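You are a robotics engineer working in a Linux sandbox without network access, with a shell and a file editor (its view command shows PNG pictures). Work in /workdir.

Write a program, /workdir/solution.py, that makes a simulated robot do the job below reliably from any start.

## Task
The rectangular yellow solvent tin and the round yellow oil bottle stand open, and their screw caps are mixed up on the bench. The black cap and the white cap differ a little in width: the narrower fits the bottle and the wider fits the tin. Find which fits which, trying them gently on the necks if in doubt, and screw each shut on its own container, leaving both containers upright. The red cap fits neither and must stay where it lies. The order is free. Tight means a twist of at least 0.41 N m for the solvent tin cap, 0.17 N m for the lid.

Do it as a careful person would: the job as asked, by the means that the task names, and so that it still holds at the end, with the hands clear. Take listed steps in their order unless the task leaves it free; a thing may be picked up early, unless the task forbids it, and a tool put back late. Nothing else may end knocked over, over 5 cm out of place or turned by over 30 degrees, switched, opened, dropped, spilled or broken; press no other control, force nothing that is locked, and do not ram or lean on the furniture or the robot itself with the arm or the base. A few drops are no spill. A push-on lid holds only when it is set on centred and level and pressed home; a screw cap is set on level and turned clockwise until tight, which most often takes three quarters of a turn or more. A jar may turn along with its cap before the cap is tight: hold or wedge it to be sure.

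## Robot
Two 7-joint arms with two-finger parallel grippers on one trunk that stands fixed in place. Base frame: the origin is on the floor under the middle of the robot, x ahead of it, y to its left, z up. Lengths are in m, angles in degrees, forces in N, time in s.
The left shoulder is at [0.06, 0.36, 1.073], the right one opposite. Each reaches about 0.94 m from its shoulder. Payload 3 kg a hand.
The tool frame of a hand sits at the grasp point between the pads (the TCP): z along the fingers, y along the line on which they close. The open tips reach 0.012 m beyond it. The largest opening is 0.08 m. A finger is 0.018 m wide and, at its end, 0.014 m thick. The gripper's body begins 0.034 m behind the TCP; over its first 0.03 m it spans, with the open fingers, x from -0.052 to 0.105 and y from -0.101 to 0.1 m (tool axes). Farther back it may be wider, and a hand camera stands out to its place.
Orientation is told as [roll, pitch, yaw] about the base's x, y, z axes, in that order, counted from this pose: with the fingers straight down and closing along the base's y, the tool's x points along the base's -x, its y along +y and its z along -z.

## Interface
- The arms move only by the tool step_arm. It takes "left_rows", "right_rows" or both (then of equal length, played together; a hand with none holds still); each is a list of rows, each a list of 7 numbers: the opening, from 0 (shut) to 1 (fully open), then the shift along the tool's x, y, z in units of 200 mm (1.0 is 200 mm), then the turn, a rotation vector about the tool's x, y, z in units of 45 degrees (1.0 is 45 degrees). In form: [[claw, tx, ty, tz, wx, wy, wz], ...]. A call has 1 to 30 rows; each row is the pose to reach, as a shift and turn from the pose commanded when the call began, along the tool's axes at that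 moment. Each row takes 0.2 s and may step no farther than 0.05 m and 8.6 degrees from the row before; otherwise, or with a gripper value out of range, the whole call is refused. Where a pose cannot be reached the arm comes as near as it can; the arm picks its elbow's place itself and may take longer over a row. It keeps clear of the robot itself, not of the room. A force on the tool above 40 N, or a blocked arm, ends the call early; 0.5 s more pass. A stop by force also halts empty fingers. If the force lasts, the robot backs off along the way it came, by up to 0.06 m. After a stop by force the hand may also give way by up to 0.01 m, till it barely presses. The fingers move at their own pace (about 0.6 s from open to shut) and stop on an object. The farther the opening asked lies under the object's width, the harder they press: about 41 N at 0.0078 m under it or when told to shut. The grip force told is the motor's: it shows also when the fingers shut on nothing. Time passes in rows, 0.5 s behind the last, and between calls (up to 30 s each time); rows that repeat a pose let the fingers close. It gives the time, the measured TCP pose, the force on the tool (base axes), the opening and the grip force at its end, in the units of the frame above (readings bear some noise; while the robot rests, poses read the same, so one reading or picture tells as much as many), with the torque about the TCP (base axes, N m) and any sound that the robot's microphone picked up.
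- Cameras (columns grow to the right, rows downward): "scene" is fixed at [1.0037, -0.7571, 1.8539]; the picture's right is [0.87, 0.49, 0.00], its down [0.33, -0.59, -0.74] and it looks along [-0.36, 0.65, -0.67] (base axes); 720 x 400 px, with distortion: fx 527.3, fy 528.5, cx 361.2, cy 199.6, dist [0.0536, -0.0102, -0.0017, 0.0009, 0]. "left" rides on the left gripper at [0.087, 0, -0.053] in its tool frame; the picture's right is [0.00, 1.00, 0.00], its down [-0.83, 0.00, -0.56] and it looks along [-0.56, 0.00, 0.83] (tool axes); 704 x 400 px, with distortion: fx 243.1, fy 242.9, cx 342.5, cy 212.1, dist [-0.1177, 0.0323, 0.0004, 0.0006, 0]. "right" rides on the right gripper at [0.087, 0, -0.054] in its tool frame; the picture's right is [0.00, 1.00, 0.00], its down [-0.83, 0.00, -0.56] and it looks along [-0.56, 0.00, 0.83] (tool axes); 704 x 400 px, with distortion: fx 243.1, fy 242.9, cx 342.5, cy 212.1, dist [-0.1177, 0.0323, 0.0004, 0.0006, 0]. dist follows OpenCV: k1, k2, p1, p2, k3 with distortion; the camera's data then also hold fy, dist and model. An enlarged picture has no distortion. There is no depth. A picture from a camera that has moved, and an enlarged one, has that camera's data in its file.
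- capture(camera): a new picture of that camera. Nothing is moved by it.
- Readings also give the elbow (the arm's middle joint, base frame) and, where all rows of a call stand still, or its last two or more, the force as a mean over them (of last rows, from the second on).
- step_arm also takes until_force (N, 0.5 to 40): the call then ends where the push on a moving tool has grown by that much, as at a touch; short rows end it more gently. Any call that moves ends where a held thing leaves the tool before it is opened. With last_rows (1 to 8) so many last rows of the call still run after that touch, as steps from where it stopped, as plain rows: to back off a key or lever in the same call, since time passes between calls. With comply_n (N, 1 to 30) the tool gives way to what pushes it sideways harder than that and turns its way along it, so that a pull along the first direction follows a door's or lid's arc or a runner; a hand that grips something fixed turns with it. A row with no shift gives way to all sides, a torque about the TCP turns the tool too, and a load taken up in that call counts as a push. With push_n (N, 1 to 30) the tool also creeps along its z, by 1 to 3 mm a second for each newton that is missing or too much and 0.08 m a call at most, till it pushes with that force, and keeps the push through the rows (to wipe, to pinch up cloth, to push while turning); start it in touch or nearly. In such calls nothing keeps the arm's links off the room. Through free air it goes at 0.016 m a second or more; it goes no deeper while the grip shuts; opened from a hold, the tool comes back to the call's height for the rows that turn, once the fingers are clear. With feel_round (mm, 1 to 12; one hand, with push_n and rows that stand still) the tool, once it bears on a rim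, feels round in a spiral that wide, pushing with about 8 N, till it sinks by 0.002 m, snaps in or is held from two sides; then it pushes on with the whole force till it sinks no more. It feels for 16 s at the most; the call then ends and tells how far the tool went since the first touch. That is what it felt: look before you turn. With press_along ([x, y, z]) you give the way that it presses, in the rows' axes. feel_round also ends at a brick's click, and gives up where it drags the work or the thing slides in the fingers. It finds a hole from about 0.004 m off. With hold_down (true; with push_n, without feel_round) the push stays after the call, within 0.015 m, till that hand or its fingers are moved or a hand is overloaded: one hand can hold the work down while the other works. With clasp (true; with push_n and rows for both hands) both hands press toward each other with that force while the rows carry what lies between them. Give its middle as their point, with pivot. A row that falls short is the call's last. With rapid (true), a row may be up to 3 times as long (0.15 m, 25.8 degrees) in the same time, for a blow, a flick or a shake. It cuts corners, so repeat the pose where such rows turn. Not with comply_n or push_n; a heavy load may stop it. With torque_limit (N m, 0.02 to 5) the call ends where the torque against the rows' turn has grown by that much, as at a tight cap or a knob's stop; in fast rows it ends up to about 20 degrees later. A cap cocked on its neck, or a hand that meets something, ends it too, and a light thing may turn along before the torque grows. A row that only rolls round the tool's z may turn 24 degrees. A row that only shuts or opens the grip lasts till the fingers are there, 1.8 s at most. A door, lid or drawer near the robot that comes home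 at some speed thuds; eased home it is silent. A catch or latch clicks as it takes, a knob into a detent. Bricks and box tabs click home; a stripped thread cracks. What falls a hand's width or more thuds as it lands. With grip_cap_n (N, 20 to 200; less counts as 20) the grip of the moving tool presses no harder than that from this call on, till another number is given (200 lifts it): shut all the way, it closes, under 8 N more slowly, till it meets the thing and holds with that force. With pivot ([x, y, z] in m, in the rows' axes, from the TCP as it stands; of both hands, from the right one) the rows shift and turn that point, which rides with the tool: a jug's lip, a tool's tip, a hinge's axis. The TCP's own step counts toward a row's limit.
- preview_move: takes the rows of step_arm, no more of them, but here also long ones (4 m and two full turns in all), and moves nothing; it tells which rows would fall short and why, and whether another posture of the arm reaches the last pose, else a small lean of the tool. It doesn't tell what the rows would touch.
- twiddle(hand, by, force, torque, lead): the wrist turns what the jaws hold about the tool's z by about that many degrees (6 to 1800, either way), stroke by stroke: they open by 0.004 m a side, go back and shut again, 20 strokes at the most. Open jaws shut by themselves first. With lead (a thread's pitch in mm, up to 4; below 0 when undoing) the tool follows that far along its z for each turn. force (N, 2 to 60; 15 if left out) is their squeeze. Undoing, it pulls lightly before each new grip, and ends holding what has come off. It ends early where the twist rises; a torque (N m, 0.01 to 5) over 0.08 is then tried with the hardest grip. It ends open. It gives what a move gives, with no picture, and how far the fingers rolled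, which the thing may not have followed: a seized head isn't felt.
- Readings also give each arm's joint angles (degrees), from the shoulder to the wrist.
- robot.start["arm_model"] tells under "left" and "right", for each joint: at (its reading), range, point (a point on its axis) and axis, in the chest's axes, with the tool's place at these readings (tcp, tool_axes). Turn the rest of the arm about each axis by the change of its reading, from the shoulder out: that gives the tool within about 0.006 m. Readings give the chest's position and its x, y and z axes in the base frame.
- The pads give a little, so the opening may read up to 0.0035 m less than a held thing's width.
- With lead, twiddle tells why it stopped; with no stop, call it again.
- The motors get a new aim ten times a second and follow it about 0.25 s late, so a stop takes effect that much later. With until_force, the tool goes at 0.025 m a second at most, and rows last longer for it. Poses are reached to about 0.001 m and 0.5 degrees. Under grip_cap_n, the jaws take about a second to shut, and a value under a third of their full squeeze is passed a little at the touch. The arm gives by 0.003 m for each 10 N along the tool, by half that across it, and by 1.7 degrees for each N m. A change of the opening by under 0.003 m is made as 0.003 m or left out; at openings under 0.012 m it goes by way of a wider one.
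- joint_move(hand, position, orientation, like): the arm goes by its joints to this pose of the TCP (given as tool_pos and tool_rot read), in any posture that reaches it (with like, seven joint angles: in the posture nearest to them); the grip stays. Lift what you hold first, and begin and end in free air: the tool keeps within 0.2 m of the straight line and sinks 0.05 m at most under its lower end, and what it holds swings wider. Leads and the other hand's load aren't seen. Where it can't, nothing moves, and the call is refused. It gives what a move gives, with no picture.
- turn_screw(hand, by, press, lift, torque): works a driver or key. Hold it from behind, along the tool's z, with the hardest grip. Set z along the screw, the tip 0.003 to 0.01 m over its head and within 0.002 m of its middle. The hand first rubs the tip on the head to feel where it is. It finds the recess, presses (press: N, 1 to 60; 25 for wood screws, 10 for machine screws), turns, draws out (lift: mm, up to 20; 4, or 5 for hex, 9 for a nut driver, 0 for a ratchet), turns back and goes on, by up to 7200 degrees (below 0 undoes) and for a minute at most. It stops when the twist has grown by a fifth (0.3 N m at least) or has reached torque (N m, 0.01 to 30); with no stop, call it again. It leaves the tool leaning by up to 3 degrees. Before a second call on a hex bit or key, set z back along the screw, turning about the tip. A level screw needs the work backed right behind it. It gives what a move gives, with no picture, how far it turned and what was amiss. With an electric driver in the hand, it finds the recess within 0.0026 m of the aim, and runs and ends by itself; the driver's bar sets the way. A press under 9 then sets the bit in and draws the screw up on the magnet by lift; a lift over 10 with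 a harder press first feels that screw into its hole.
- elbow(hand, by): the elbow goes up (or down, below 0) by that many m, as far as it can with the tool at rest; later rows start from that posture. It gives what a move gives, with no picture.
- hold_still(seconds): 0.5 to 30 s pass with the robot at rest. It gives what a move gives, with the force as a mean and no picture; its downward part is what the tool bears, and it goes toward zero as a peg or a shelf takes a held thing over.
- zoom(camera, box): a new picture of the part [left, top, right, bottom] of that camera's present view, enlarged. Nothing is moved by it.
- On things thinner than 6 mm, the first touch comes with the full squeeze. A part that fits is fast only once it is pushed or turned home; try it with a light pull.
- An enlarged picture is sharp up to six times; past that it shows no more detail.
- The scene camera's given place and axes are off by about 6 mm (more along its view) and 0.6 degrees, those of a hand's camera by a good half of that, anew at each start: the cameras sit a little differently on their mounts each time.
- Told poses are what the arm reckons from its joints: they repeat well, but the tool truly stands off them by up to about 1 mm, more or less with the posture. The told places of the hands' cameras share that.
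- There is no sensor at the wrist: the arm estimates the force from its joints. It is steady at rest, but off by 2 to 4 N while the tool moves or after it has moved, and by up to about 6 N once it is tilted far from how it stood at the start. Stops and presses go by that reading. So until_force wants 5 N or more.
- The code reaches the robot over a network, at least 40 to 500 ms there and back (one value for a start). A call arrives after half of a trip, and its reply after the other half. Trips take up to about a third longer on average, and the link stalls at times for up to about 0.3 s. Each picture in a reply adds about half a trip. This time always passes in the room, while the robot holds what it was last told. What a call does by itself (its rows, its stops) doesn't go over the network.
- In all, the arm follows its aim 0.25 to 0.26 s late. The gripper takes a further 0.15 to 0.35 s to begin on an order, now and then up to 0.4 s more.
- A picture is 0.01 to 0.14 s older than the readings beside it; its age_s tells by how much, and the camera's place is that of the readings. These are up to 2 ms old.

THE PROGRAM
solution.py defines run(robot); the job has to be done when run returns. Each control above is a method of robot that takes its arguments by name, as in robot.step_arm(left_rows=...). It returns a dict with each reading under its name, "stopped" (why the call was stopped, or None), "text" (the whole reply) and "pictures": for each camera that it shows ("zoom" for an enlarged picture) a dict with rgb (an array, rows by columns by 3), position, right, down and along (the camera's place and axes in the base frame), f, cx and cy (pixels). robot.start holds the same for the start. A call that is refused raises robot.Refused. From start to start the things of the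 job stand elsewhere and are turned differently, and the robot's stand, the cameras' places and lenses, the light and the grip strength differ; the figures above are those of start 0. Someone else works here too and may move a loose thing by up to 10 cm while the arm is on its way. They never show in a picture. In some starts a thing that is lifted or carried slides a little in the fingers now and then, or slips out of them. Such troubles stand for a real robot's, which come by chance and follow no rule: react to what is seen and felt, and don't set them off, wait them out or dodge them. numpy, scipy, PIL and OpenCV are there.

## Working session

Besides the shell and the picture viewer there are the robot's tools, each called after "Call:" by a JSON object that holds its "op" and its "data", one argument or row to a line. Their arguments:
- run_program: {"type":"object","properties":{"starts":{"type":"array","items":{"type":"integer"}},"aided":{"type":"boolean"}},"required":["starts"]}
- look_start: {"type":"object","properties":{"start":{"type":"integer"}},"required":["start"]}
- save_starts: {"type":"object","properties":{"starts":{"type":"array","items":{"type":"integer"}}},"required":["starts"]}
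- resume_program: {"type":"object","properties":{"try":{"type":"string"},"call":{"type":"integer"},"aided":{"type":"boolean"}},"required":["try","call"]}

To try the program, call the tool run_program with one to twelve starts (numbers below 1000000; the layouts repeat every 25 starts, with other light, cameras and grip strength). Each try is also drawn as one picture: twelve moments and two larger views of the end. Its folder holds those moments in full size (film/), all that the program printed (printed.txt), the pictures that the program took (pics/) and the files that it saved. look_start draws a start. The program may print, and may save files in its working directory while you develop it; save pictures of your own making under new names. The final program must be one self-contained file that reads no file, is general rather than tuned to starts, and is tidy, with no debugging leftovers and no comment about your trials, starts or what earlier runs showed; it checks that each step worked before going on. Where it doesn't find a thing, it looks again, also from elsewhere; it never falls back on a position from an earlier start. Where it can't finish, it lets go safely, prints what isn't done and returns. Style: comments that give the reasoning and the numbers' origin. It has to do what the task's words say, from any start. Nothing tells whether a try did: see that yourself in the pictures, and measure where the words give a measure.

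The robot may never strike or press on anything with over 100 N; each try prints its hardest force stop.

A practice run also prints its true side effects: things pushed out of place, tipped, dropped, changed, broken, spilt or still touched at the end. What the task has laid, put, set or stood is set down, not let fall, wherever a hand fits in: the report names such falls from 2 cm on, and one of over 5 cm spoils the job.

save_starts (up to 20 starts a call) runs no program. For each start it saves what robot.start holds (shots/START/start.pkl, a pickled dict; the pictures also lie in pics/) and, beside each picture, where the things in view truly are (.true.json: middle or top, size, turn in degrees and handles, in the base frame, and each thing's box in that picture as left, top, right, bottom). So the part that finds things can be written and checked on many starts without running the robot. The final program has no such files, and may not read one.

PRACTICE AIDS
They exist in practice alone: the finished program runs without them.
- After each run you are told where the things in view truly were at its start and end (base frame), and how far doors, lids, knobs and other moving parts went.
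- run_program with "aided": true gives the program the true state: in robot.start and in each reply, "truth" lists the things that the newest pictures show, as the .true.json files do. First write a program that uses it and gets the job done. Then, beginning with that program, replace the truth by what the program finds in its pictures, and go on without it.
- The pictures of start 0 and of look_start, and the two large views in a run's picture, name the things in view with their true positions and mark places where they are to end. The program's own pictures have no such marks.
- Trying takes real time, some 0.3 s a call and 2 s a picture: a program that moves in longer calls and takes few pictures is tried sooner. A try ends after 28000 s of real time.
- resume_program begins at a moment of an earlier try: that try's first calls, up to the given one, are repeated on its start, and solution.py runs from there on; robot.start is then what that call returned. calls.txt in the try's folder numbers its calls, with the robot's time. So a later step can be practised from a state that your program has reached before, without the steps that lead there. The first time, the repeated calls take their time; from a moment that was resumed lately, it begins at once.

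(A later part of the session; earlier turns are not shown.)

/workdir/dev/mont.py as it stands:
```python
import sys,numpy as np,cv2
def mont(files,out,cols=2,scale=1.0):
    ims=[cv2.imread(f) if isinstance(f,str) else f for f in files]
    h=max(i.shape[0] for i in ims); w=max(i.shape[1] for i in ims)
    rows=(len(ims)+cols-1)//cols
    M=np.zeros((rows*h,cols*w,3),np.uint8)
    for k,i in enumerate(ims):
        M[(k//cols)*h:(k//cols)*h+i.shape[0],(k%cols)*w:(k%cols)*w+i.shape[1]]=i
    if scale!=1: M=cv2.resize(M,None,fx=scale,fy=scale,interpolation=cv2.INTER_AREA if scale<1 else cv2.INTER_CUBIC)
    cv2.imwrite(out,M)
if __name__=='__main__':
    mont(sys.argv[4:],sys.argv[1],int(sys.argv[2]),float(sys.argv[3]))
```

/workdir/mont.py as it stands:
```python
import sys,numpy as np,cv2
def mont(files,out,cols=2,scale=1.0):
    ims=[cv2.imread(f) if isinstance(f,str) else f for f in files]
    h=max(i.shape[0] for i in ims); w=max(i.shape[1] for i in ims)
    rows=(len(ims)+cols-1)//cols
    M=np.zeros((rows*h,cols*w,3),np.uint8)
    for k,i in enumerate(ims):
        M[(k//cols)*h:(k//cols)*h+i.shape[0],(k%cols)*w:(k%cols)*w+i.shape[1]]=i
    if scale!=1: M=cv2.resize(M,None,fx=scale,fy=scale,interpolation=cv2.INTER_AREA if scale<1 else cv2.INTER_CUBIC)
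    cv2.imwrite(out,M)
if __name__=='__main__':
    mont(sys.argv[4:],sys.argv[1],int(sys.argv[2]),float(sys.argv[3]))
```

```bash
cd /workdir; cat src/d_hands.py; cat dev/x1.py; cat dev/lay.py dev/tp.py
```

```text
# ---------------------------------------------------------------------- moving
HOME = {hand: Pose(0.48, 0.45 * side, 1.2, 0.0) for hand, side in SIDE.items()}
LEVEL = np.diag([-1.0, 1.0, -1.0])      # the tool's axes at roll = pitch = yaw = 0


class Hands:
    """The robot's two hands and their cameras, in base coordinates."""

    def __init__(self, robot):
        self.robot = robot
        self.readings = robot.start
        self.opening = dict.fromkeys(SIDE, OPEN)
        self.last_yaw = dict.fromkeys(SIDE, 0.0)
        self.wood = dict.fromkeys(SIDE)                         # the wood's colour in each camera
        self.misfit = {hand: np.zeros(3) for hand in SIDE}      # told less true camera place, tool axes
        self.first = {hand: (*self.frame(hand), Picture(robot.start['pictures'][hand])) for hand in SIDE}

    def read(self, hand, what):
        return np.array(self.readings[f'{hand}_{what}'])

    def frame(self, hand):
        turn = Rotation.from_euler('xyz', self.read(hand, 'tool_rot'), degrees=True)
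        return self.read(hand, 'tool_pos'), turn.as_matrix() @ LEVEL

    def pose(self, hand):
        position, axes = self.frame(hand)
        yaw = self.last_yaw[hand] + wrap(np.degrees(np.arctan2(-axes[0, 1], axes[1, 1])) - self.last_yaw[hand])
        return Pose(*position, yaw, np.degrees(np.arctan2(axes[:, 2] @ heading(yaw), -axes[2, 2])))

    def play(self, rows, **options):
        """One call of step_arm; a row is a shift (m) and a turn (degrees) in the tool's axes."""
        count = max(map(len, rows.values()))
        for hand, own in rows.items():
            own = np.array(own)[np.minimum(np.arange(count), len(own) - 1)]
            options[hand + '_rows'] = np.c_[np.full(count, self.opening[hand] / OPEN), own[:, :3] / 0.2, own[:, 3:] / 45].tolist()
        self.readings = self.robot.step_arm(**options)
        for hand in rows:
            self.last_yaw[hand] = self.pose(hand).yaw
        return self.readings['stopped']

    def follow(self, ways, step=0.04, turn=7.5, **options):
        """Lead each hand through its poses. Gives the reason if the motion was stopped."""
        poses = {hand: between([self.pose(hand), *way], step, turn)[1:] for hand, way in ways.items()}
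        for start in range(0, max(map(len, poses.values())), 22):       # 22 rows turn by under half a turn
            rows = {}
            for hand, own in poses.items():
                part = own[min(start, len(own) - 1):start + 22]
                position, axes = self.frame(hand)
                turns = Rotation.from_matrix(axes.T @ tool_axes(part[:, 3], part[:, 4])).as_rotvec(degrees=True)
                rows[hand] = np.c_[(part[:, :3] - position) @ axes, turns]
            stopped = self.play(rows, **options)
            if stopped:
                return stopped
        return None

    def go(self, hand, *way, **options):
        """As follow, where anything but arriving is trouble."""
        stopped = self.follow({hand: way}, **options)
        if stopped:
            raise Trouble(f'the {hand} hand was stopped: {stopped}')
        if np.linalg.norm(self.read(hand, 'tool_pos') - way[-1][:3]) > 0.006:
            raise Trouble(f'the {hand} hand fell short')

    def settle(self, hand, pose):
        """Every move ends up to 0.5 mm off; small further ones take out what matters of that."""
        for _ in range(4):
            now = self.pose(hand)
            if np.hypot(now.x - pose.x, now.y - pose.y) < 0.0003 and abs(now.z - pose.z) < 0.0007:
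                break
            self.go(hand, pose, step=0.01)

    def rise(self, hand):
        """Straight up, till the hand is over everything."""
        now = self.pose(hand)
        if now.z < hover(now).z - 0.003:
            self.follow({hand: [hover(now)]}, step=0.025)

    def travel(self, hand, pose):
        self.rise(hand)
        self.go(hand, pose, step=0.03 if self.opening[hand] == 0 else 0.04)

    def open(self, hand, opening):
        self.opening[hand] = opening
        self.play({hand: np.zeros((3, 6))})

    def grip(self, hand, least, most, force=200):
        """Shut the fingers on something of about this width, and give the width."""
        self.opening[hand] = 0.0
        self.play({hand: np.zeros((4, 6))}, grip_cap_n=force)
        width = float(self.read(hand, 'opening'))
        if not least <= width <= most:
            raise Trouble(f'the {hand} hand shut to {width * 1000:.0f} mm, not on what it was meant to take')
        return width

    def go_home(self):
        for hand in SIDE:
            self.rise(hand)
            self.opening[hand] = OPEN
        self.follow({hand: [HOME[hand]] for hand in SIDE})

    def corrected(self, hand, data):
        return dict(data, position=data['position'] - self.frame(hand)[1] @ self.misfit[hand])

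    def view(self, hand):
        view = View(self.corrected(hand, self.robot.capture(camera=hand)['pictures'][hand]), self.wood[hand])
        self.wood[hand] = view.wood
        return view

    def zoom(self, hand, point, half=50):
        """An enlarged picture round a point; the camera sits on the hand as it did at the start."""
        (position, axes), (first_position, first_axes, first) = self.frame(hand), self.first[hand]
        middle = first.pixels(first_position + first_axes @ (axes.T @ (point - position) + self.misfit[hand]))
        size = np.array(first.rgb.shape[1::-1])
        reach = half * size / size[1]
        middle = np.clip(middle, reach, size - reach)
        box = [int(v) for v in (*(middle - reach), *(middle + reach))]
        return Picture(self.corrected(hand, self.robot.zoom(camera=hand, box=box)['pictures']['zoom']))


import sys
def key(t):
    if 'size' not in t: return None
    n=t['name']
    return {'yellow solvent tin':'tin','lemon oil bottle':'bottle','solvent tin cap':'white','small glass jar':'jar'}.get(n) or (n=='lid' and ('red' if t['size'][0]>0.033 else 'black')) or None
def truth(o): return {key(t):t for t in o['truth'] if key(t)}
def run(robot):
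    H=Hands(robot); W=truth(robot.start)
    def th(k): t=W[k]; return Thing(k,*t['centre'][:2],float(wrap(t['yaw']+180)) if k=='tin' else 0.0)
    def see(k,tag):
        W.update(truth(robot.capture(camera='scene'))); t=W[k]; print(tag,t['centre'],t['yaw'],'tilt',t['tilt'],t['foot_top_z'],H.read(h,'opening'),H.read(h,'ft_force'))
    H.go_home()
    for k,h,dyaw,pitch,d,turn in(('tin','left',90,0,(0.05,0.0),0),('tin','left',45,0,(0,0.1),0),('tin','left',60,30,(0,0.1),0),('bottle','right',0,35,(-0.03,0.1),0),('bottle','right',0,0,(0.0,0.1),0)):
        t=th(k); p=Pose(*axis_of(t,PINCH_Z[k]+(0.002 if pitch else 0)),wrap(t.yaw+dyaw,180),pitch)
        H.opening[h]=AJAR; H.travel(h,hover(p)); H.go(h,p,step=0.01); H.grip(h,0.018,0.037); see(k,'grip')
        q=p._replace(z=p.z+0.016); H.go(h,q,step=0.004); see(k,'  lift')
        q=q._replace(x=q.x+d[0],y=q.y+d[1],yaw=q.yaw+turn); H.go(h,q,step=0.012,turn=4); see(k,'  moved')
        s=H.follow({h:[q._replace(z=p.z-0.001)]},step=0.002,until_force=6); print('  ',s and s[:40],H.pose(h).z-p.z); H.open(h,AJAR); H.rise(h); see(k,'  down')
        H.go_home()
    for h,yaw in(('right',75),('left',-60),('left',-95)):
        p=Pose(0.6,0.0,1.14,yaw,70); H.go(h,p); print(H.read(h,'joint angles'),H.read(h,'elbow')); H.go(h,p._replace(x=0.5,z=0.97)); print(H.read(h,'joint angles'),H.read(h,'elbow'),H.read(h,'ft_force')); H.go_home(); print('home',H.read(h,'joint angles'))
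import json,pickle,os,numpy as np
def key(t):
    if 'size' not in t: return None
    n=t['name']
    return {'yellow solvent tin':'tin','lemon oil bottle':'bottle','solvent tin cap':'white','small glass jar':'jar','spare pickup':'pickup'}.get(n) or (n=='lid' and ('red' if t['size'][0]>0.033 else 'black')) or None
def layout(n):
    W={}
    for m in (n,n+25):
        if not os.path.exists(f'/workdir/shots/{m}'): continue
        for c in ['scene','left','right']:
            for t in json.load(open(f'/workdir/shots/{m}/pics/000_{c}.true.json'))['things']:
                k=key(t)
                if k: W.setdefault(k,t)
    return W
if __name__=='__main__':
    import cv2
    ims=[]
    for n in range(25):
        W=layout(n); im=np.full((190,440,3),255,np.uint8)
        def px(x,y): return int((0.55-y)*400),int((0.97-x)*400)
        xe=W['white']['centre'][0]-0.12 if 'white' in W else W['black']['centre'][0]-0.12
        cv2.line(im,px(xe,-1),px(xe,1),(0,0,0)); cv2.line(im,px(xe+0.26,-1),px(xe+0.26,1),(150,150,150)); cv2.line(im,px(0,0),px(1,0),(220,220,220))
        for s in(-1,1): cv2.circle(im,px(0.06,0.36*s),int(0.77*400),(255,200,150))
        for k,t in W.items():
            x,y,_=t['centre']
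            if k=='tin':
                a=np.radians(t['yaw']); d=np.array([np.cos(a),np.sin(a)]); e=np.array([-d[1],d[0]])
                cv2.fillPoly(im,[np.array([px(*(np.array([x,y])+i*0.0555*d+j*0.0305*e)) for i,j in((1,1),(1,-1),(-1,-1),(-1,1))])],(0,200,220))
                cv2.circle(im,px(*(np.array([x,y])-0.0275*d)),5,(0,0,0))
            elif k!='pickup':
                cv2.circle(im,px(x,y),int(t['size'][0]*200),{'bottle':(0,160,160),'white':(200,200,200),'black':(0,0,0),'red':(0,0,255),'jar':(255,200,200)}[k],-1)
        cv2.putText(im,str(n),(4,16),0,0.6,(0,0,0),2); cv2.rectangle(im,(0,0),(439,189),(0,0,0)); ims.append(im)
        print(n,'xe %.2f'%xe,' '.join('%s(%.3f,%.3f%s)'%(k,*W[k]['centre'][:2],',%d'%W[k]['yaw'] if k=='tin' else '') for k in('tin','bottle','white','black','red','jar') if k in W))
    import sys; sys.path.insert(0,'/workdir'); from mont import mont
    mont(ims,'/workdir/v/lay.png',4)
import pickle,glob,time,sys
exec(open('src/a_head.py').read()+open('src/b_vision.py').read()+open('src/c_plan.py').read())
sys.path.insert(0,'dev'); from lay import layout
def make(n,rng=None):
    W=layout(n); wx,wy=W['white']['centre'][:2]; xe=round(wx-0.12,2) if n!=10 else 0.63
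    world={'white':Thing('white',wx,wy),'black':Thing('black',wx,wy+0.42),'red':Thing('red',wx-0.03,wy+0.2),
      'tin':Thing('tin',*W['tin']['centre'][:2],float(wrap(W['tin']['yaw']+180))),'bottle':Thing('bottle',*W['bottle']['centre'][:2])}
    jy=W['jar']['centre'][1] if 'jar' in W else -0.35
    bare=(GRID_X>xe)&~((GRID_X>xe+0.26)&(GRID_Y>jy+0.17))&(np.hypot(GRID_X-xe-0.13,GRID_Y-jy)>0.035)&(box_distance(GRID_X-xe-0.155,GRID_Y-jy+0.1,90,(0.042,0.015))>0)
    if rng is not None:
        for _ in range(200):
            k=rng.choice(['tin','bottle','white','black']); a=rng.uniform(0,360); d=rng.uniform(0.04,0.1)*heading(a); t=world[k]
            t=Thing(k,t.x+d[0],t.y+d[1],float(wrap(t.yaw+(rng.uniform(-40,40) if k=='tin' else 0))))
            if Planner(bare,xe,{},{}).room(Haul(k,((t.x,t.y,BENCH,t.yaw),)),[o for o in world.values() if o.name!=k])>0.01: world[k]=t; break
    return world,bare,xe
def sim(n,rng=None):
    world,bare,xe=make(n,rng); caps={'tin':'white','bottle':'black'}; out=[]; t0=time.time(); homes={k:world[k] for k in CONTAINERS}; ns=0
    while True:
        Pl=Planner(bare,xe,caps,homes); P=Pl.close_one(world) if caps else Pl.put_back(world)
        if P==[]: break
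        if not P: out.append('FAIL %s'%[(t.name,round(float(t.x),3),round(float(t.y),3),round(t.yaw)) for t in world.values()]); break
        for s in P:
            if isinstance(s,Shift):
                g=s.grasp; ns+=1
                out.append('%s%s%s>(%.2f,%.2f%s)%s%s'%(g.hand[0].upper(),s.thing.name[:3],'N' if s.thing.name=='tin' and g.opening==AJAR else '',s.goal.x,s.goal.y,',%+d'%wrap(s.goal.yaw-s.thing.yaw) if s.thing.name=='tin' else '','p%d'%g.pose.pitch if g.pose.pitch else '','H' if s.way[0].z-g.pose.z>0.02 else ''))
                e=np.random.normal(0,0.002,2); world[s.goal.name]=Thing(s.goal.name,s.goal.x+e[0],s.goal.y+e[1],float(wrap(s.goal.yaw+(np.random.normal(0,1) if s.goal.name=='tin' else 0))))
            else:
                out.append('[%s %s %d c%.1f]'%(s.hand[0],s.thing.name[:3],s.yaw,s.cost)); del world[caps.pop(s.thing.name)]
    print(n,'%.0fs'%(time.time()-t0),ns,' '.join(out),flush=True)
if __name__=='__main__':
    for n in range(int(sys.argv[1]),int(sys.argv[2])): sim(n%25,np.random.default_rng(n) if n>=25 else None)
```

```bash
cd /workdir; cat dev/e6.py; cat dev/base.py | head -80; ls dev runs | head -120
```

```text
def hold_R(az,tilt,up=False):
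    a,t=np.radians(az),np.radians(tilt)
    z=np.array([np.cos(a)*np.cos(t),np.sin(a)*np.cos(t),-np.sin(t)]); y=np.array([-np.sin(a),np.cos(a),0])*(-1 if up else 1)
    return np.c_[np.cross(y,z),y,z]
def eul(R): return [float(x) for x in Rot.from_matrix(R@R0.T).as_euler('xyz',degrees=True)]
def dirv(a): return np.array([np.cos(np.radians(a)),np.sin(np.radians(a)),0])
def run(robot):
    b=B(robot)
    tin=T(robot.start,'yellow solvent tin'); bot=T(robot.start,'lemon oil bottle')
    if abs(bot['centre'][1]+0.048)<0.01:
        h,g='left','right'; az=75; n=np.array(bot['centre']); top=1.008; nm=('bottle','lid'); c=[0.75,0.29]; G=n-0.004*dirv(az); G[2]=0.953; py=90
    else:
        h,g='right','left'; az=-75; top=1.043; nm=('tin',); c=T(robot.start,'solvent tin cap')['centre']; py=0
        b.move('right',[0.5,-0.36,1.2]); t=np.array(tin['centre'])
        R=rpy(0,0,tin['yaw']); b.move(g,[t[0],t[1],1.12],R); fine(b,g,[t[0],t[1],1.013],R); str((g,'top')); b.grip(g,0,4); str((g,'grip'))
        b.move(g,[t[0],t[1],1.017],R,step=0.002); str((g,'lift')); tr(robot.capture(camera=g),'tin')
        t[0]+=0.02; t[1]-=0.03
        R=rpy(0,0,105); b.move(g,[t[0],t[1],1.017],R,ang=4); str((g,'turned')); b.move(g,[t[0],t[1],1.013],R,step=0.002); b.grip(g,1,4); b.move(g,[t[0],t[1],1.15],R)
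        b.move(g,[0.55,0.2,1.2],rpy(0,0,0))
        o=robot.capture(camera=g); tr(o,'tin'); tin=T(o,'yellow solvent tin'); az=tin['yaw']-180
        G=np.array(tin['centre'])-0.036*dirv(az); G[2]=0.975
    R=hold_R(az,20)
    o=b.call('joint_move',hand=g,position=[float(G[0]),float(G[1]),1.12],orientation=eul(R),like=[17,35,4,98,98,48,-135]); str((g,'jm'))
    b.move(g,G+[0,0,0.06],R); o=b.move(g,G,R,step=0.01); fine(b,g,G,R); str((g,'down'))
    b.grip(g,0,4); str((g,'hold'))
    R=rpy(0,0,py); b.move(h,[c[0],c[1],1.12],R,claw=0.7); b.move(h,[c[0],c[1],0.92],R); fine(b,h,[c[0],c[1],0.875],R)
    b.grip(h,0,4); b.show(h,'gripped'); b.move(h,[c[0],c[1],1.12],R); b.move(h,[c[0],c[1],1.12],rpy(0,0,0))
    y0=az-180+30 if az>0 else az+180+30
    R=rpy(0,0,y0); b.move(h,[n[0],n[1],1.12] if g=='right' else [t[0],t[1],1.12],R)
    o=robot.capture(camera=h); tr(o,*nm)
    if g=='right': n=T(o,'lemon oil bottle')['centre']
    else: tin=T(o,'yellow solvent tin'); n=np.array(tin['centre'])-0.0275*dirv(tin['yaw'])
    fine(b,h,[n[0],n[1],top+0.02],R); b.show(h,'over'); print(b.last[h+'_joint angles'])
    zoomat(b,'scene',[n[0],n[1],top],70)
    zoomat(b,h,[n[0],n[1],top],60)
    o=b.move(h,[n[0],n[1],top],R,step=0.001,until_force=6); b.show(h,'down')
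    p0=b.pose(h)[0]; tot=0; seen=set(b.last.keys())
    def helix(deg,step): return [[0,0,0,r[6]*45/360*0.003/0.2,0,0,r[6]] for r in turnrows(0,deg,step)]
    for s in range(7):
        st=20 if s<3 else 6; L=[]
        for i in range(60//st):
            o=b.call('step_arm',**{h+'_rows':helix(st,3) if tot<270 else turnrows(0,st,3)},**(dict(push_n=5) if s==0 else {})); tot+=st
            L.append('%d:%.2f/%.2f'%(tot,o[h+'_wrist_torque'][2],o[g+'_wrist_torque'][2]))
            new=set(o.keys())-seen; seen|=new
            if new or o['stopped']: print(new,o['text'].split('\n')[-2:])
        print(' '.join(L),o[h+'_tool_pos'],o[h+'_ft_force']); tr(robot.capture(camera=h),nm[-1] if g=='right' else 'tin cap')
        b.grip(h,0.5,4); fine(b,h,p0-[0,0,0.003*min(tot,270)/360],R); b.grip(h,0,4)
    b.grip(h,0.5,4); fine(b,h,p0-[0,0,0.002],rpy(0,0,y0-60)); b.grip(h,0,4); L=[]
    for i in range(15):
        o=b.call('step_arm',**{h+'_rows':turnrows(0,-4,2)}); L.append('%d:%.2f/%.2f'%(-4*i-4,o[h+'_wrist_torque'][2],o[g+'_wrist_torque'][2]))
    print(' '.join(L)); tr(robot.capture(camera=h),nm[-1] if g=='right' else 'tin cap')
import numpy as np, cv2, pickle
from scipy.spatial.transform import Rotation as Rot
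R0=np.diag([-1.,1,-1])
def rpy(r,p,y): return Rot.from_euler('xyz',[r,p,y],degrees=True).as_matrix()@R0
class B:
    def __init__(s,robot):
        s.r=robot; s.last=robot.start; s.claw={'left':1.,'right':1.}; s.n=0
    def call(s,name,**k):
        o=getattr(s.r,name)(**k)
        if 'left_tool_pos' in o: s.last=o
        return o
    def pose(s,h): return np.array(s.last[h+'_tool_pos']),rpy(*s.last[h+'_tool_rot'])
    def rows(s,h,p,R,step=0.04,ang=8,claw=None,hold=0):
        p0,Rc=s.pose(h)
        if claw is not None: s.claw[h]=claw
        d=Rc.T@(np.array(p)-p0); w=Rot.from_matrix(Rc.T@R).as_rotvec(degrees=True)
        n=max(1,int(np.ceil(max(np.linalg.norm(d)/step,np.linalg.norm(w)/ang))))
        rows=[[s.claw[h],*(d*k/n/0.2),*(w*k/n/45)] for k in range(1,n+1)]
        rows+= [rows[-1]]*hold
        return [[float(x) for x in r] for r in rows]
    def move(s,h,p,R=None,step=0.04,ang=8,claw=None,hold=0,**k):
        if R is None: R=s.pose(h)[1]
        while True:
            rows=s.rows(h,p,R,step,ang,claw,hold)
            o=s.call('step_arm',**{h+'_rows':rows[:30]},**k)
            if len(rows)<=30 or o['stopped']: return o
    def grip(s,h,c,n=3,**k):
        s.claw[h]=c
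        return s.call('step_arm',**{h+'_rows':[[c,0,0,0,0,0,0]]*n},**k)
    def show(s,h,tag=''):
        o=s.last
        print(tag,'t',o['t'],o[h+'_tool_pos'],o[h+'_tool_rot'],'F',o[h+'_ft_force'],'T',o[h+'_wrist_torque'],'op',o[h+'_opening'],o[h+'_finger_force'],'stop',(o['stopped'] or '')[:110])
    def truth(s,o=None):
        o=o or s.last
        for t in o.get('truth',[]):
            if t['name'] not in('small glass jar','spare pickup'): print('   ',{k:v for k,v in t.items() if k!='box'})
def proj(pic,P):
    d=np.array(P)-pic['position']; x=d@pic['right']/(d@pic['along']); y=d@pic['down']/(d@pic['along'])
    k=pic.get('dist',np.zeros(5)); r2=x*x+y*y; g=1+k[0]*r2+k[1]*r2*r2
    return pic['cx']+pic['f']*x*g, pic['cy']+pic.get('fy',pic['f'])*y*g
def T(o,name,w=None):
    for t in o['truth']:
        if t['name']==name and (w is None or abs(t['size'][0]-w)<0.001): return t
def tr(o,*names):
    for t in o.get('truth',[]):
        if 'size' in t and any(n in t['name'] for n in names) and abs(t['size'][0]-0.035)>0.0005 : print('      ',t['name'][-8:],t['centre'],'yaw',t['yaw'],'tilt',t['tilt'],t['foot_top_z'])
def zoomat(b,cam,P,half):
    pic=b.r.capture(camera=cam)['pictures'][cam]
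    u,v=proj(pic,P)
    return b.r.zoom(camera=cam,box=[int(u-half*1.76),int(v-half),int(u+half*1.76),int(v+half)])
def fine(b,h,p,R):
    for i in range(2): b.move(h,p,R,hold=2)
def room(b,h):
    q=b.last[h+'_joint angles'][6]
    return (119-q, q+209) if h=='right' else (q+209,119-q)   # cw, ccw
def turnrows(c,deg,step):
    n=int(np.ceil(abs(deg)/step)); return [[c,0,0,0,0,0,deg*k/n/45] for k in range(1,n+1)]
def pick(b,h,c):
    R=rpy(0,0,0); p=b.pose(h)[0]
    b.move(h,[p[0],p[1],1.12]); b.move(h,[c[0],c[1],1.12],R,claw=0.7); b.move(h,[c[0],c[1],0.92],R); fine(b,h,[c[0],c[1],0.875],R)
    b.grip(h,0,4); b.show(h,'gripped'); b.move(h,[c[0],c[1],1.12],R)
def spin(b,h,deg):
    while abs(deg)>1:
        d=np.clip(deg,-200,200); b.call('step_arm',**{h+'_rows':turnrows(b.claw[h],d,15)}); deg-=d
dev:
base.py
cs.py
e1.py
e2.py
e3.py
e4.py
e5.py
e6.py
e7.py
kin.py
lay.py
mont.py
ta.py
tp.py
tv.py
tv2.py
tv3.py
tv4.py
tv5.py
x1.py

runs:
003_start0
004_start12
005_start12
006_start5
007_start12
008_start12
008_start7
009_start12
009_start7
010_start100
010_start101
010_start102
010_start103
010_start104
010_start105
010_start106
010_start108
010_start109
010_start110
010_start111
010_start113
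011_start12
012_start12
```

View /workdir/start0/pics/000_scene.png

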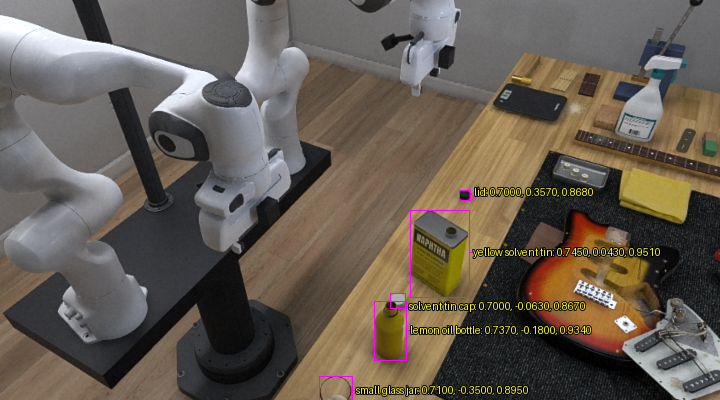

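View /workdir/v/lay.png

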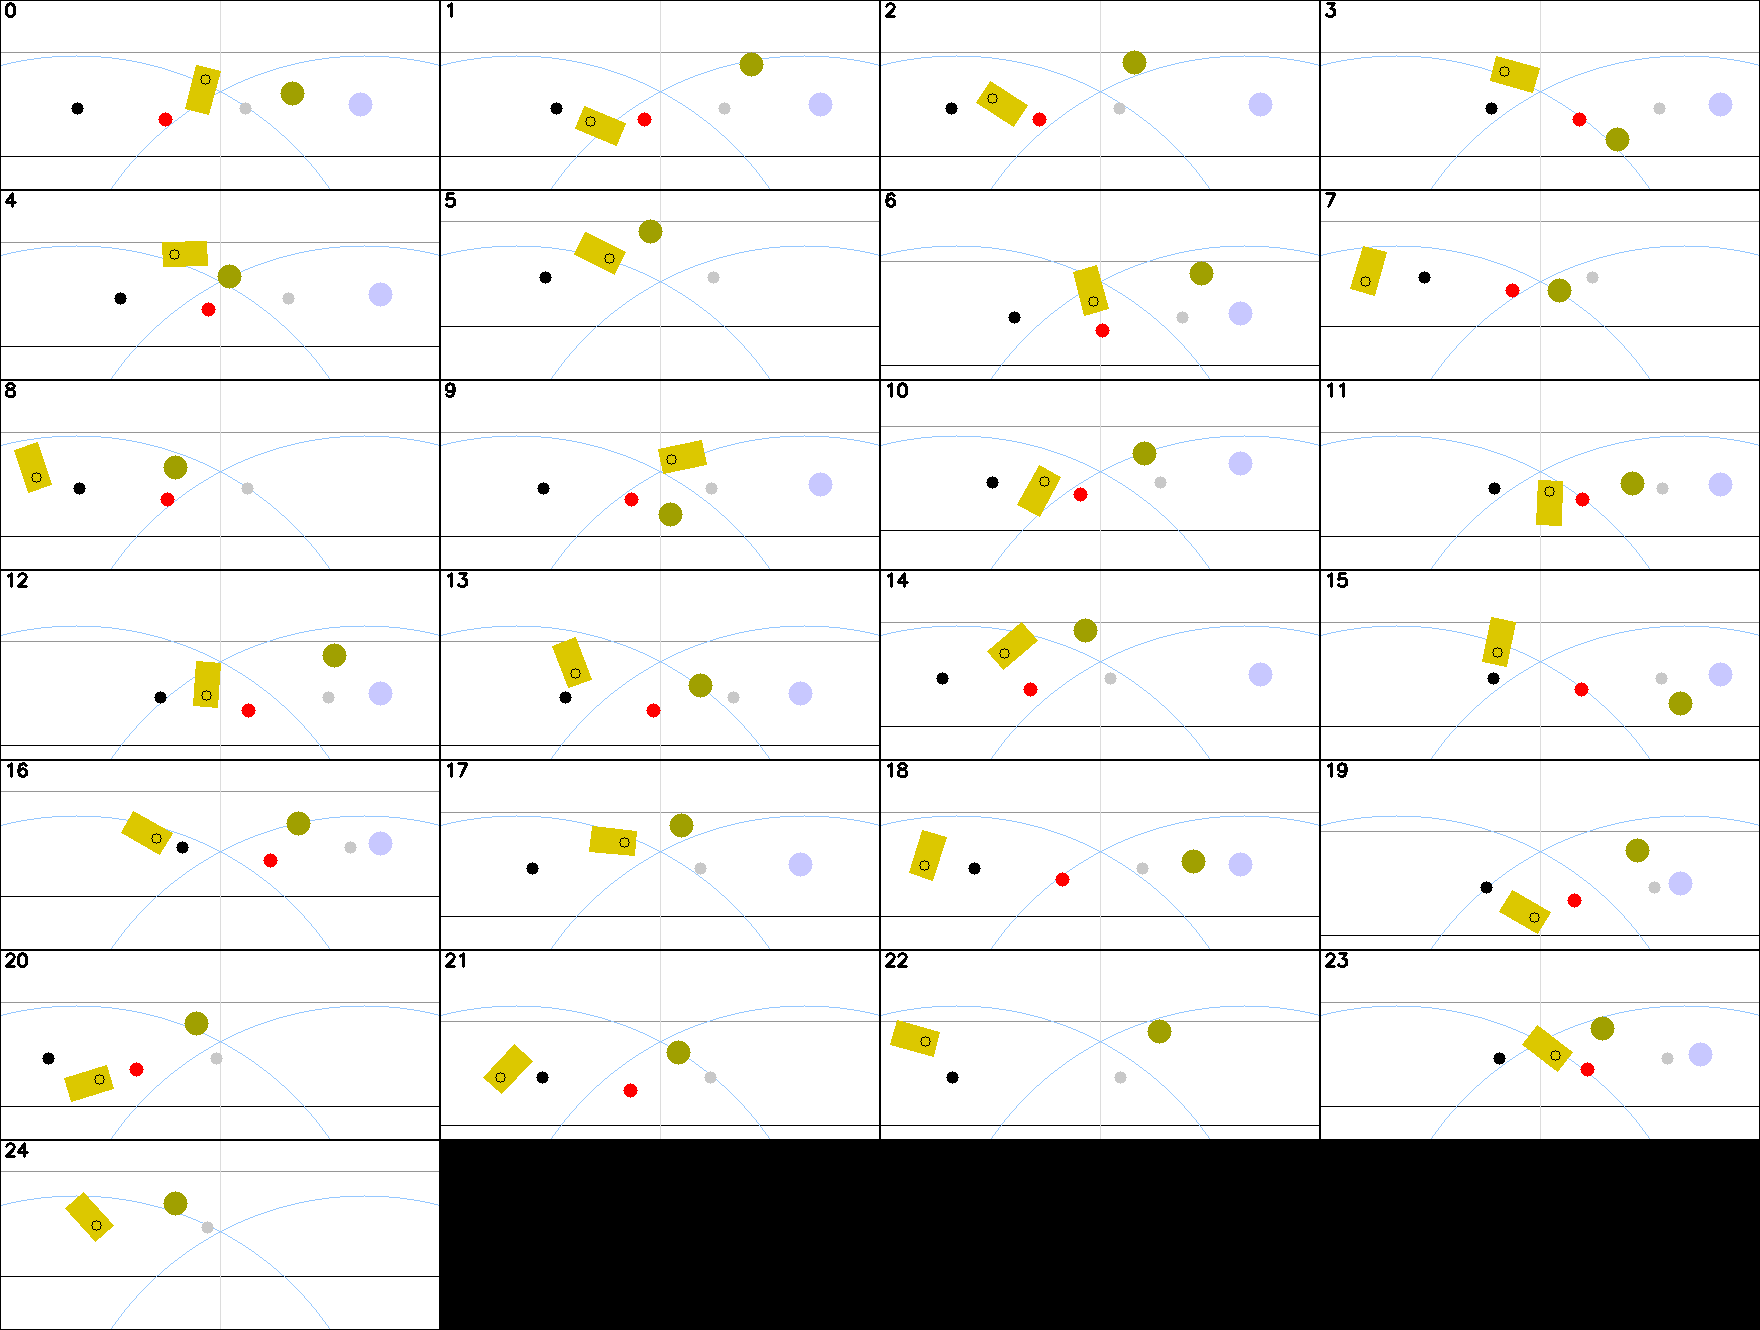

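```bash
cd /workdir; cat dev/tv.py dev/tv3.py dev/tv4.py dev/tv5.py dev/e7.py; ls runs/009_start12 runs/009_start12/pics runs/008_start12/pics; cat dev/cs.py | head -40
```

```text
import pickle,glob,time,sys
exec(open('src/a_head.py').read()+open('src/b_vision.py').read())
def err(t,W):
    w=W[t.name]; e=np.array([t.x,t.y])-w['centre'][:2]
    return '%5.1f%5.1f'%tuple(e*1000)+(' %4.0f'%wrap(t.yaw-w['yaw']-180) if t.name=='tin' else '')
def alls(views,W):
    tin,s=find_tin(views); R=[(tin,s),find_bottle(views,tin if s>0.4 else None)]+[find_cap(views,c) for c in('white','black','red')]
    return ' | '.join('%s %.2f %s'%(t.name[:3],s,err(t,W) if np.hypot(*(np.array([t.x,t.y])-W[t.name]['centre'][:2]))<0.05 else '   FAR    ') for t,s in R)
for f in sorted(glob.glob('runs/010*/log.pkl')):
    L=pickle.load(open(f,'rb')); W=L[5]['truth']; t0=time.time()
    V=[View(e['pic']) for e in L[2:6]]
    print(f[14:17],alls(V,W),'%.1f'%(time.time()-t0))
    if len(sys.argv)>1:
        wood={e['hand']:v.wood for e,v in zip(L[2:6],V)}
        for e in L[6:]:
            if e['tag'].startswith('hover'): print('   ',e['tag'][6:9],alls([View(e['pic'],wood[e['hand']])],W))
import pickle,glob,time,sys
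exec(open('src/a_head.py').read()+open('src/b_vision.py').read())
np.set_printoptions(precision=2,suppress=True,linewidth=200)
R0=np.diag([-1.,1,-1])
for f in sorted(glob.glob('runs/010*/log.pkl')):
    L=pickle.load(open(f,'rb')); W=L[5]['truth']
    V=[View(e['pic']) for e in L[2:6]]; j,s=find_jar(V); print(f[14:17],'jar %.2f'%s,(np.array([j.x,j.y])-W['jar']['centre'][:2])*1000, 'nojar %.2f'%find_jar([V[0],V[0]])[1])
    for e in L[6:]:
        k=e['tag'].split()[1]; w=W[k]; c=np.array([*w['centre'][:2],w['foot_top_z'][1]])
        if k=='tin': c=c-0.0275*heading(w['yaw'])
        t0=time.time(); cen,r,sc,inl=fit_circle(Picture(e['zoom']),c+[0.004,-0.003,0],MOUTH.get(k) or CAP_RADIUS[k],k!='white')
        print('    ',e['tag'],e['hand'][0],(cen-c)[:2]*1000,'r %.2f sc %.2f inl %.2f'%(r*1000,sc,inl))
import pickle,glob,time,sys
exec(open('src/a_head.py').read()+open('src/b_vision.py').read())
np.set_printoptions(precision=2,suppress=True,linewidth=200)
R0=np.diag([-1.,1,-1])
D=[]
for f in sorted(glob.glob('runs/010*/log.pkl')):
    L=pickle.load(open(f,'rb')); W=L[5]['truth']
    for e in L[6:]:
        k=e['tag'].split()[1]; w=W[k]; c=np.array([*w['centre'][:2],w['foot_top_z'][1]])
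        if k=='tin': c=c-0.0275*heading(w['yaw'])
        p=Picture(e['zoom']); cen,r,sc,inl=fit_circle(p,c,MOUTH.get(k) or CAP_RADIUS[k],k!='white')
        D.append(dict(cam=f[14:17]+e['hand'][0],k=k,tag=e['tag'],ray=(cen-p.origin)/r,o=p.origin,R=Rotation.from_euler('xyz',e['rot'],degrees=True).as_matrix()@R0,c=c))
D=[d for d in D if d['tag'] not in('near white','near black')]
cams=sorted({d['cam'] for d in D}); ks=['tin','bottle','white','black']
def res(p,show=False):
    out=[]
    for d in D:
        q=p[4+6*cams.index(d['cam']):][:6]
        P=d['o']+d['R']@q[:3]*1e-3+Rotation.from_rotvec(d['R']@q[3:],degrees=True).apply(d['ray'])*p[ks.index(d['k'])]*1e-3
        out.append((P-d['c'])*1e3/(0.6 if d['k'] in RIM else 1.5))
        if show: print(d['cam'],d['tag'],(P-d['c'])*1e3)
    q=p[4:].reshape(-1,6)
    return np.r_[np.ravel(out),(q[:,:3]/2.5).ravel(),(q[:,3:]/0.3).ravel()]
s=least_squares(res,np.r_[11.8,10.8,16.5,15,np.zeros(6*len(cams))]); print(s.x[:4]); q=s.x[4:].reshape(-1,6); print(q.mean(0),q.std(0),np.abs(q).max(0)); print(np.sqrt(np.mean(s.fun[:3*len(D)]**2)))
print(np.sqrt(np.diag(np.linalg.inv(s.jac.T@s.jac)))[:4])
import pickle,glob,time,sys
exec(open('src/a_head.py').read()+open('src/b_vision.py').read())
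sys.path.insert(0,'.'); from mont import mont
op=peak; ims=[]
def peak(scores):
    s=np.sort(scores,0)[-2:].mean(0); d=np.hypot(GRID_X-J[0],GRID_Y-J[1]); s2=np.where(d>0.02,s,0); i=np.unravel_index(s2.argmax(),s.shape)
    print('%.2f %.2f at %.2f %.2f'%(s[d<0.01].max(),s2.max(),GRID_X[i],GRID_Y[i])); return op(scores)
for f in sorted(glob.glob('runs/010*/log.pkl')):
    L=pickle.load(open(f,'rb')); W=L[5]['truth']; J=W['jar']['centre']
    V=[View(e['pic']) for e in L[2:6]]; find_jar(V)
    bare=np.max([v.plan('wood',BENCH) for v in V],0)>0.5
    r=ndimage.binary_opening(~bare,np.ones((6,6)))
    ims.append((np.dstack([bare,~r,~r])*255).astype(np.uint8)[::-1,::-1])
mont(ims,'v/a.png',3,1)
import json
def dirv(a): return np.array([np.cos(np.radians(a)),np.sin(np.radians(a)),0])
def key(t):
    if 'size' not in t: return None
    n=t['name']
    return {'yellow solvent tin':'tin','lemon oil bottle':'bottle','solvent tin cap':'white','small glass jar':'jar'}.get(n) or (n=='lid' and ('red' if t['size'][0]>0.033 else 'black')) or None
def run(robot):
    b=B(robot); W={}; LOG=[]
    def note(o,tag):
        for t in o.get('truth',[]):
            k=key(t)
            if k:
                if k in W and (np.linalg.norm(np.array(W[k]['centre'])-t['centre'])>0.003):
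                    print('MOVED',k,W[k]['centre'],W[k]['yaw'],'->',t['centre'],t['yaw'],'at',tag,b.last['t'],b.last['left_tool_pos'],b.last['right_tool_pos'])
                W[k]=t
    def shot(h,tag,P=None,half=60):
        o=robot.capture(camera=h); note(o,tag); pic=o['pictures'][h]; z=None
        if P is not None:
            u,v=proj(pic,P); u=np.clip(u,half*1.76,704-half*1.76); v=np.clip(v,half,400-half)
            z=robot.zoom(camera=h,box=[int(u-half*1.76),int(v-half),int(u+half*1.76),int(v+half)])['pictures']['zoom']
        LOG.append(dict(tag=tag,hand=h,pic=pic,zoom=z,pos=b.last[h+'_tool_pos'],rot=b.last[h+'_tool_rot'],opening=b.last[h+'_opening'],q=b.last[h+'_joint angles'],truth=dict(W)))
    def both(pl,pr):
        L=b.rows('left',pl,R0); R=b.rows('right',pr,R0); n=max(len(L),len(R))
        b.call('step_arm',left_rows=L+[L[-1]]*(n-len(L)),right_rows=R+[R[-1]]*(n-len(R)))
    note(robot.start,'start')
    for h in('left','right'): LOG.append(dict(tag='start',hand=h,pic=robot.start['pictures'][h],zoom=None,pos=b.last[h+'_tool_pos'],rot=b.last[h+'_tool_rot'],opening=b.last[h+'_opening'],q=b.last[h+'_joint angles'],truth=dict(W)))
    for yl,yr in((0.42,-0.12),(0.12,-0.42)):
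        both([0.64,yl,1.27],[0.64,yr,1.27]); shot('left','survey'); shot('right','survey')
    home={'left':[0.45,0.42,1.2],'right':[0.45,-0.42,1.2]}
    both(home['left'],home['right'])
    for k in('white','black','tin','bottle'):
        def place():
            c=np.array(W[k]['centre']); c[2]=W[k]['foot_top_z'][1]
            return c-0.0275*dirv(W[k]['yaw']) if k=='tin' else c
        c=place(); h='left' if c[1]>0 else 'right'; S=np.array([0.06,0.36 if h=='left' else -0.36,0])
        def near(c):
            d=(c-S)*[1,1,0]; r=np.linalg.norm(d); return S+d*min(1,0.75/r)
        b.move(h,near(c)+[0,0,1.13],R0); shot(h,'hover '+k,c,50); c=place()
        others=[np.array(W[j]['centre'])[:2] for j in('tin','bottle') if j!=k]
        if k in('tin','bottle'):
            z=1.085 if k=='tin' or np.linalg.norm(others[0]-c[:2])<0.14 else 1.05
            for yaw in(-45,45):
                b.move(h,near(c)+[0,0,z],rpy(0,0,yaw),hold=2); shot(h,'near '+k,place(),45)
        elif min(np.linalg.norm(o-c[:2]) for o in others)>0.15 and np.linalg.norm(others[0]-c[:2]+[0.09,0])>0.17:
            o=min(others,key=lambda o:np.linalg.norm(o-c[:2]))-c[:2]; a=np.degrees(np.arctan2(o[1],o[0])); a=(a+90)%180-90
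            b.move(h,near(c)+[0,0,1.13],rpy(0,0,a)); b.move(h,near(c)+[0,0,0.925],rpy(0,0,a),hold=2); shot(h,'near '+k,place(),50); b.move(h,near(c)+[0,0,1.13])
        b.move(h,home[h],R0)
    pickle.dump(LOG,open('log.pkl','wb'))
runs/008_start12/pics:
000_left.json
000_left.png
000_right.json
000_right.png
000_scene.json
000_scene.png
008_left.json
008_left.png
016_left.json
016_left.png
036_right.json
036_right.png
039_scene.json
039_scene.png
040_zoom.json
040_zoom.png
041_right.json
041_right.png
042_zoom.json
042_zoom.png
047_right.json
047_right.png
048_zoom.json
048_zoom.png
053_right.json
053_right.png
062_right.json
062_right.png
071_right.json
071_right.png
082_right.json
082_right.png
089_right.json
089_right.png
099_right.json
099_right.png
106_right.json
106_right.png
117_right.json
117_right.png
123_right.json
123_right.png
134_right.json
134_right.png
140_right.json
140_right.png
145_right.json
145_right.png
146_zoom.json
146_zoom.png

runs/009_start12:
calls.txt
film
film.png
pics
printed.txt
solution.py

runs/009_start12/pics:
000_left.json
000_left.png
000_right.json
000_right.png
000_scene.json
000_scene.png
008_left.json
008_left.png
016_left.json
016_left.png
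036_right.json
036_right.png
039_scene.json
039_scene.png
040_zoom.json
040_zoom.png
041_right.json
041_right.png
042_zoom.json
042_zoom.png
049_right.json
049_right.png
059_right.json
059_right.png
070_right.json
070_right.png
088_right.json
088_right.png
106_right.json
106_right.png
123_right.json
123_right.png
141_right.json
141_right.png
168_right.json
168_right.png
import pickle,glob,numpy as np,cv2
def proj(pic,P):
    d=np.asarray(P)-pic['position']; w=d@pic['along']; x=d@pic['right']/w; y=d@pic['down']/w
    k=pic.get('dist',np.zeros(5)); r2=x*x+y*y; g=1+k[0]*r2+k[1]*r2*r2
    return pic['cx']+pic['f']*(x*g+2*k[2]*x*y+k[3]*(r2+2*x*x)), pic['cy']+pic.get('fy',pic['f'])*(y*g+k[2]*(r2+2*y*y)+2*k[3]*x*y)
def at(pic,P):
    u,v=proj(pic,P); u=np.atleast_1d(u); v=np.atleast_1d(v); ok=(u>1)&(u<702)&(v>1)&(v<398)
    if not ok.any(): return None
    return np.median(cv2.blur(pic['rgb'],(3,3))[np.round(v[ok]).astype(int),np.round(u[ok]).astype(int)].astype(float),0)
def feat(c,w): 
    l=np.log((c+4)/(w+4)); return np.array([l[0]-l[1],l[2]-l[1],l[1]])
S={}
for f in sorted(glob.glob('runs/010*/log.pkl')):
    L=pickle.load(open(f,'rb')); W=L[5]['truth']
    for e in L[2:]:
        pic=e['pic']; X,Y=np.meshgrid(np.linspace(0.65,0.78,20),np.linspace(-0.5,0.5,100))
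        w=at(pic,np.c_[X.ravel(),Y.ravel(),np.full(X.size,0.86)])
        S.setdefault('wood',[]).append(w)
        if e['tag']!='survey': continue
        for k in('white','black','red'):
            c=at(pic,[*W[k]['centre'][:2],W[k]['foot_top_z'][1]])
            if c is not None: S.setdefault(k,[]).append(feat(c,w))
        t=W['tin']; a=np.radians(t['yaw']); d=np.array([np.cos(a),np.sin(a),0]); c0=np.array([*t['centre'][:2],0])
        for k,P in(('tintop',c0+0.025*d+[0,0,1.028]),('tinmouth',c0-0.0275*d+[0,0,1.043]),('tinside',c0+[0,0,0.87]),('bot',[*W['bottle']['centre'][:2],0.975]),('botlab',[*W['bottle']['centre'][:2],0.90]),('botmouth',[*W['bottle']['centre'][:2],1.008])):
            c=at(pic,P)
            if c is not None: S.setdefault(k,[]).append(feat(c,w))
np.set_printoptions(precision=2,suppress=True,linewidth=200)
for k,v in S.items(): print(k,len(v),*np.percentile(v,[0,10,50,90,100],axis=0).T)
```

```bash
cd /workdir; python3 mont.py v/a.png 2 1 runs/009_start12/pics/041_right.png runs/009_start12/pics/042_zoom.png runs/009_start7/pics/0*zoom.png; ls runs/009_start7/pics | grep png; cat runs/009_start12/printed.txt | cut -c1-330 | head -60
```

```text
000_left.png
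000_right.png
000_scene.png
020_left.png
023_scene.png
024_zoom.png
025_left.png
026_zoom.png
032_left.png
042_left.png
053_left.png
071_left.png
089_left.png
107_left.png
124_left.png
152_left.png
       vent tin [0.684, 0.033, 0.955] yaw -4.0 tilt 0 [0.863, 1.046]
        tin cap [0.65, -0.271, 0.867] yaw -90.0 tilt 0 [0.86, 0.874]
       vent tin [0.705, 0.002, 0.951] yaw 105.0 tilt 0 [0.86, 1.043]
        tin cap [0.65, -0.271, 0.867] yaw -90.0 tilt 0 [0.86, 0.874]
gripped t 47.7 [0.6503, -0.2708, 0.8749] [0.0, -0.1, 0.0] F [-1.0, -0.8, 0.1] T [0.12, -0.05, 0.06] op 0.0322 33.1 stop 
       vent tin [0.706, 0.002, 0.951] yaw 105.0 tilt 0 [0.86, 1.043]
        tin cap [0.703, 0.002, 1.112] yaw 45.0 tilt 0 [1.105, 1.119]
over t 58.7 [0.7127, -0.0245, 1.0629] [0.0, 0.0, 134.8] F [-0.3, -0.9, 1.1] T [0.29, -0.14, 0.06] op 0.0322 32.9 stop 
[12.7, 38.0, 22.2, 67.0, -13.7, 77.5, -101.3]
down t 64.7 [0.7127, -0.0241, 1.0526] [0.0, 0.0, 134.8] F [-0.4, -2.1, 1.6] T [0.4, -0.06, 0.21] op 0.0322 33.2 stop stopped in row 15 (right hand): the force on the tool changed by as much as was asked; the commanded pose now 
20:0.23/-0.25 40:-0.08/-0.37 60:0.00/-0.31 [0.7131, -0.0238, 1.0519] [-2.9, -1.8, 4.4]
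        tin cap [0.713, -0.024, 1.044] yaw -15.0 tilt 0 [1.037, 1.051]
80:0.05/-0.44 100:-0.05/-0.40 120:0.10/-0.33 [0.7129, -0.024, 1.0512] [-2.0, -2.3, 0.9]
        tin cap [0.713, -0.024, 1.043] yaw -75.0 tilt 0 [1.036, 1.05]
140:0.06/-0.40 160:0.12/-0.35 180:0.11/-0.47 [0.7124, -0.0238, 1.0511] [-0.5, -3.1, 0.7]
        tin cap [0.712, -0.025, 1.043] yaw -135.0 tilt 0 [1.036, 1.05]
186:-0.07/-0.27 192:0.08/-0.26 198:-0.03/-0.28 204:0.01/-0.25 210:0.06/-0.27 216:0.03/-0.27 222:0.06/-0.24 228:0.07/-0.27 234:0.03/-0.23 240:0.12/-0.22 [0.7128, -0.0239, 1.0511] [0.1, -1.8, 0.7]
        tin cap [0.713, -0.024, 1.042] yaw 166.0 tilt 0 [1.035, 1.049]
246:0.27/-0.44 252:0.35/-0.55 258:0.41/-0.71 264:0.65/-0.80 270:0.89/-0.92 276:0.76/-0.92 282:0.65/-0.83 288:0.48/-0.76 294:0.69/-0.88 300:0.70/-0.90 [0.7124, -0.0239, 1.0504] [-5.1, -2.2, 1.4]
        tin cap [0.712, -0.025, 1.042] yaw 134.0 tilt 0 [1.035, 1.049]
306:0.83/-1.02 312:0.69/-0.89 318:0.75/-0.81 324:0.43/-0.62 330:0.80/-0.96 336:0.75/-0.78 342:0.50/-0.74 348:0.59/-0.70 354:0.59/-0.71 360:0.78/-0.67 [0.7127, -0.0237, 1.0499] [-3.7, -1.6, 0.7]
        tin cap [0.713, -0.024, 1.042] yaw 134.0 tilt 0 [1.035, 1.049]
366:0.79/-0.86 372:0.65/-0.78 378:0.67/-0.67 384:0.37/-0.51 390:0.80/-0.93 396:0.77/-0.91 402:0.70/-0.74 408:0.63/-0.78 414:0.73/-0.90 420:0.80/-0.79 [0.7127, -0.0241, 1.0505] [-3.2, -1.6, 0.1]
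        tin cap [0.713, -0.024, 1.042] yaw 134.0 tilt 0 [1.035, 1.049]
-4:-0.42/-0.21 -8:-0.51/-0.22 -12:-0.55/-0.01 -16:-0.64/-0.01 -20:-0.54/-0.05 -24:-0.58/-0.18 -28:-0.44/-0.22 -32:-0.33/-0.28 -36:-0.64/-0.05 -40:-0.65/0.11 -44:-0.56/0.14 -48:-0.61/-0.02 -52:-0.29/-0.19 -56:-0.31/-0.31 -60:-0.17/-0.41
        tin cap [0.712, -0.025, 1.042] yaw 158.0 tilt 0 [1.035, 1.049]
..........................................................................................................................................................................................................................................................................................................................................
```

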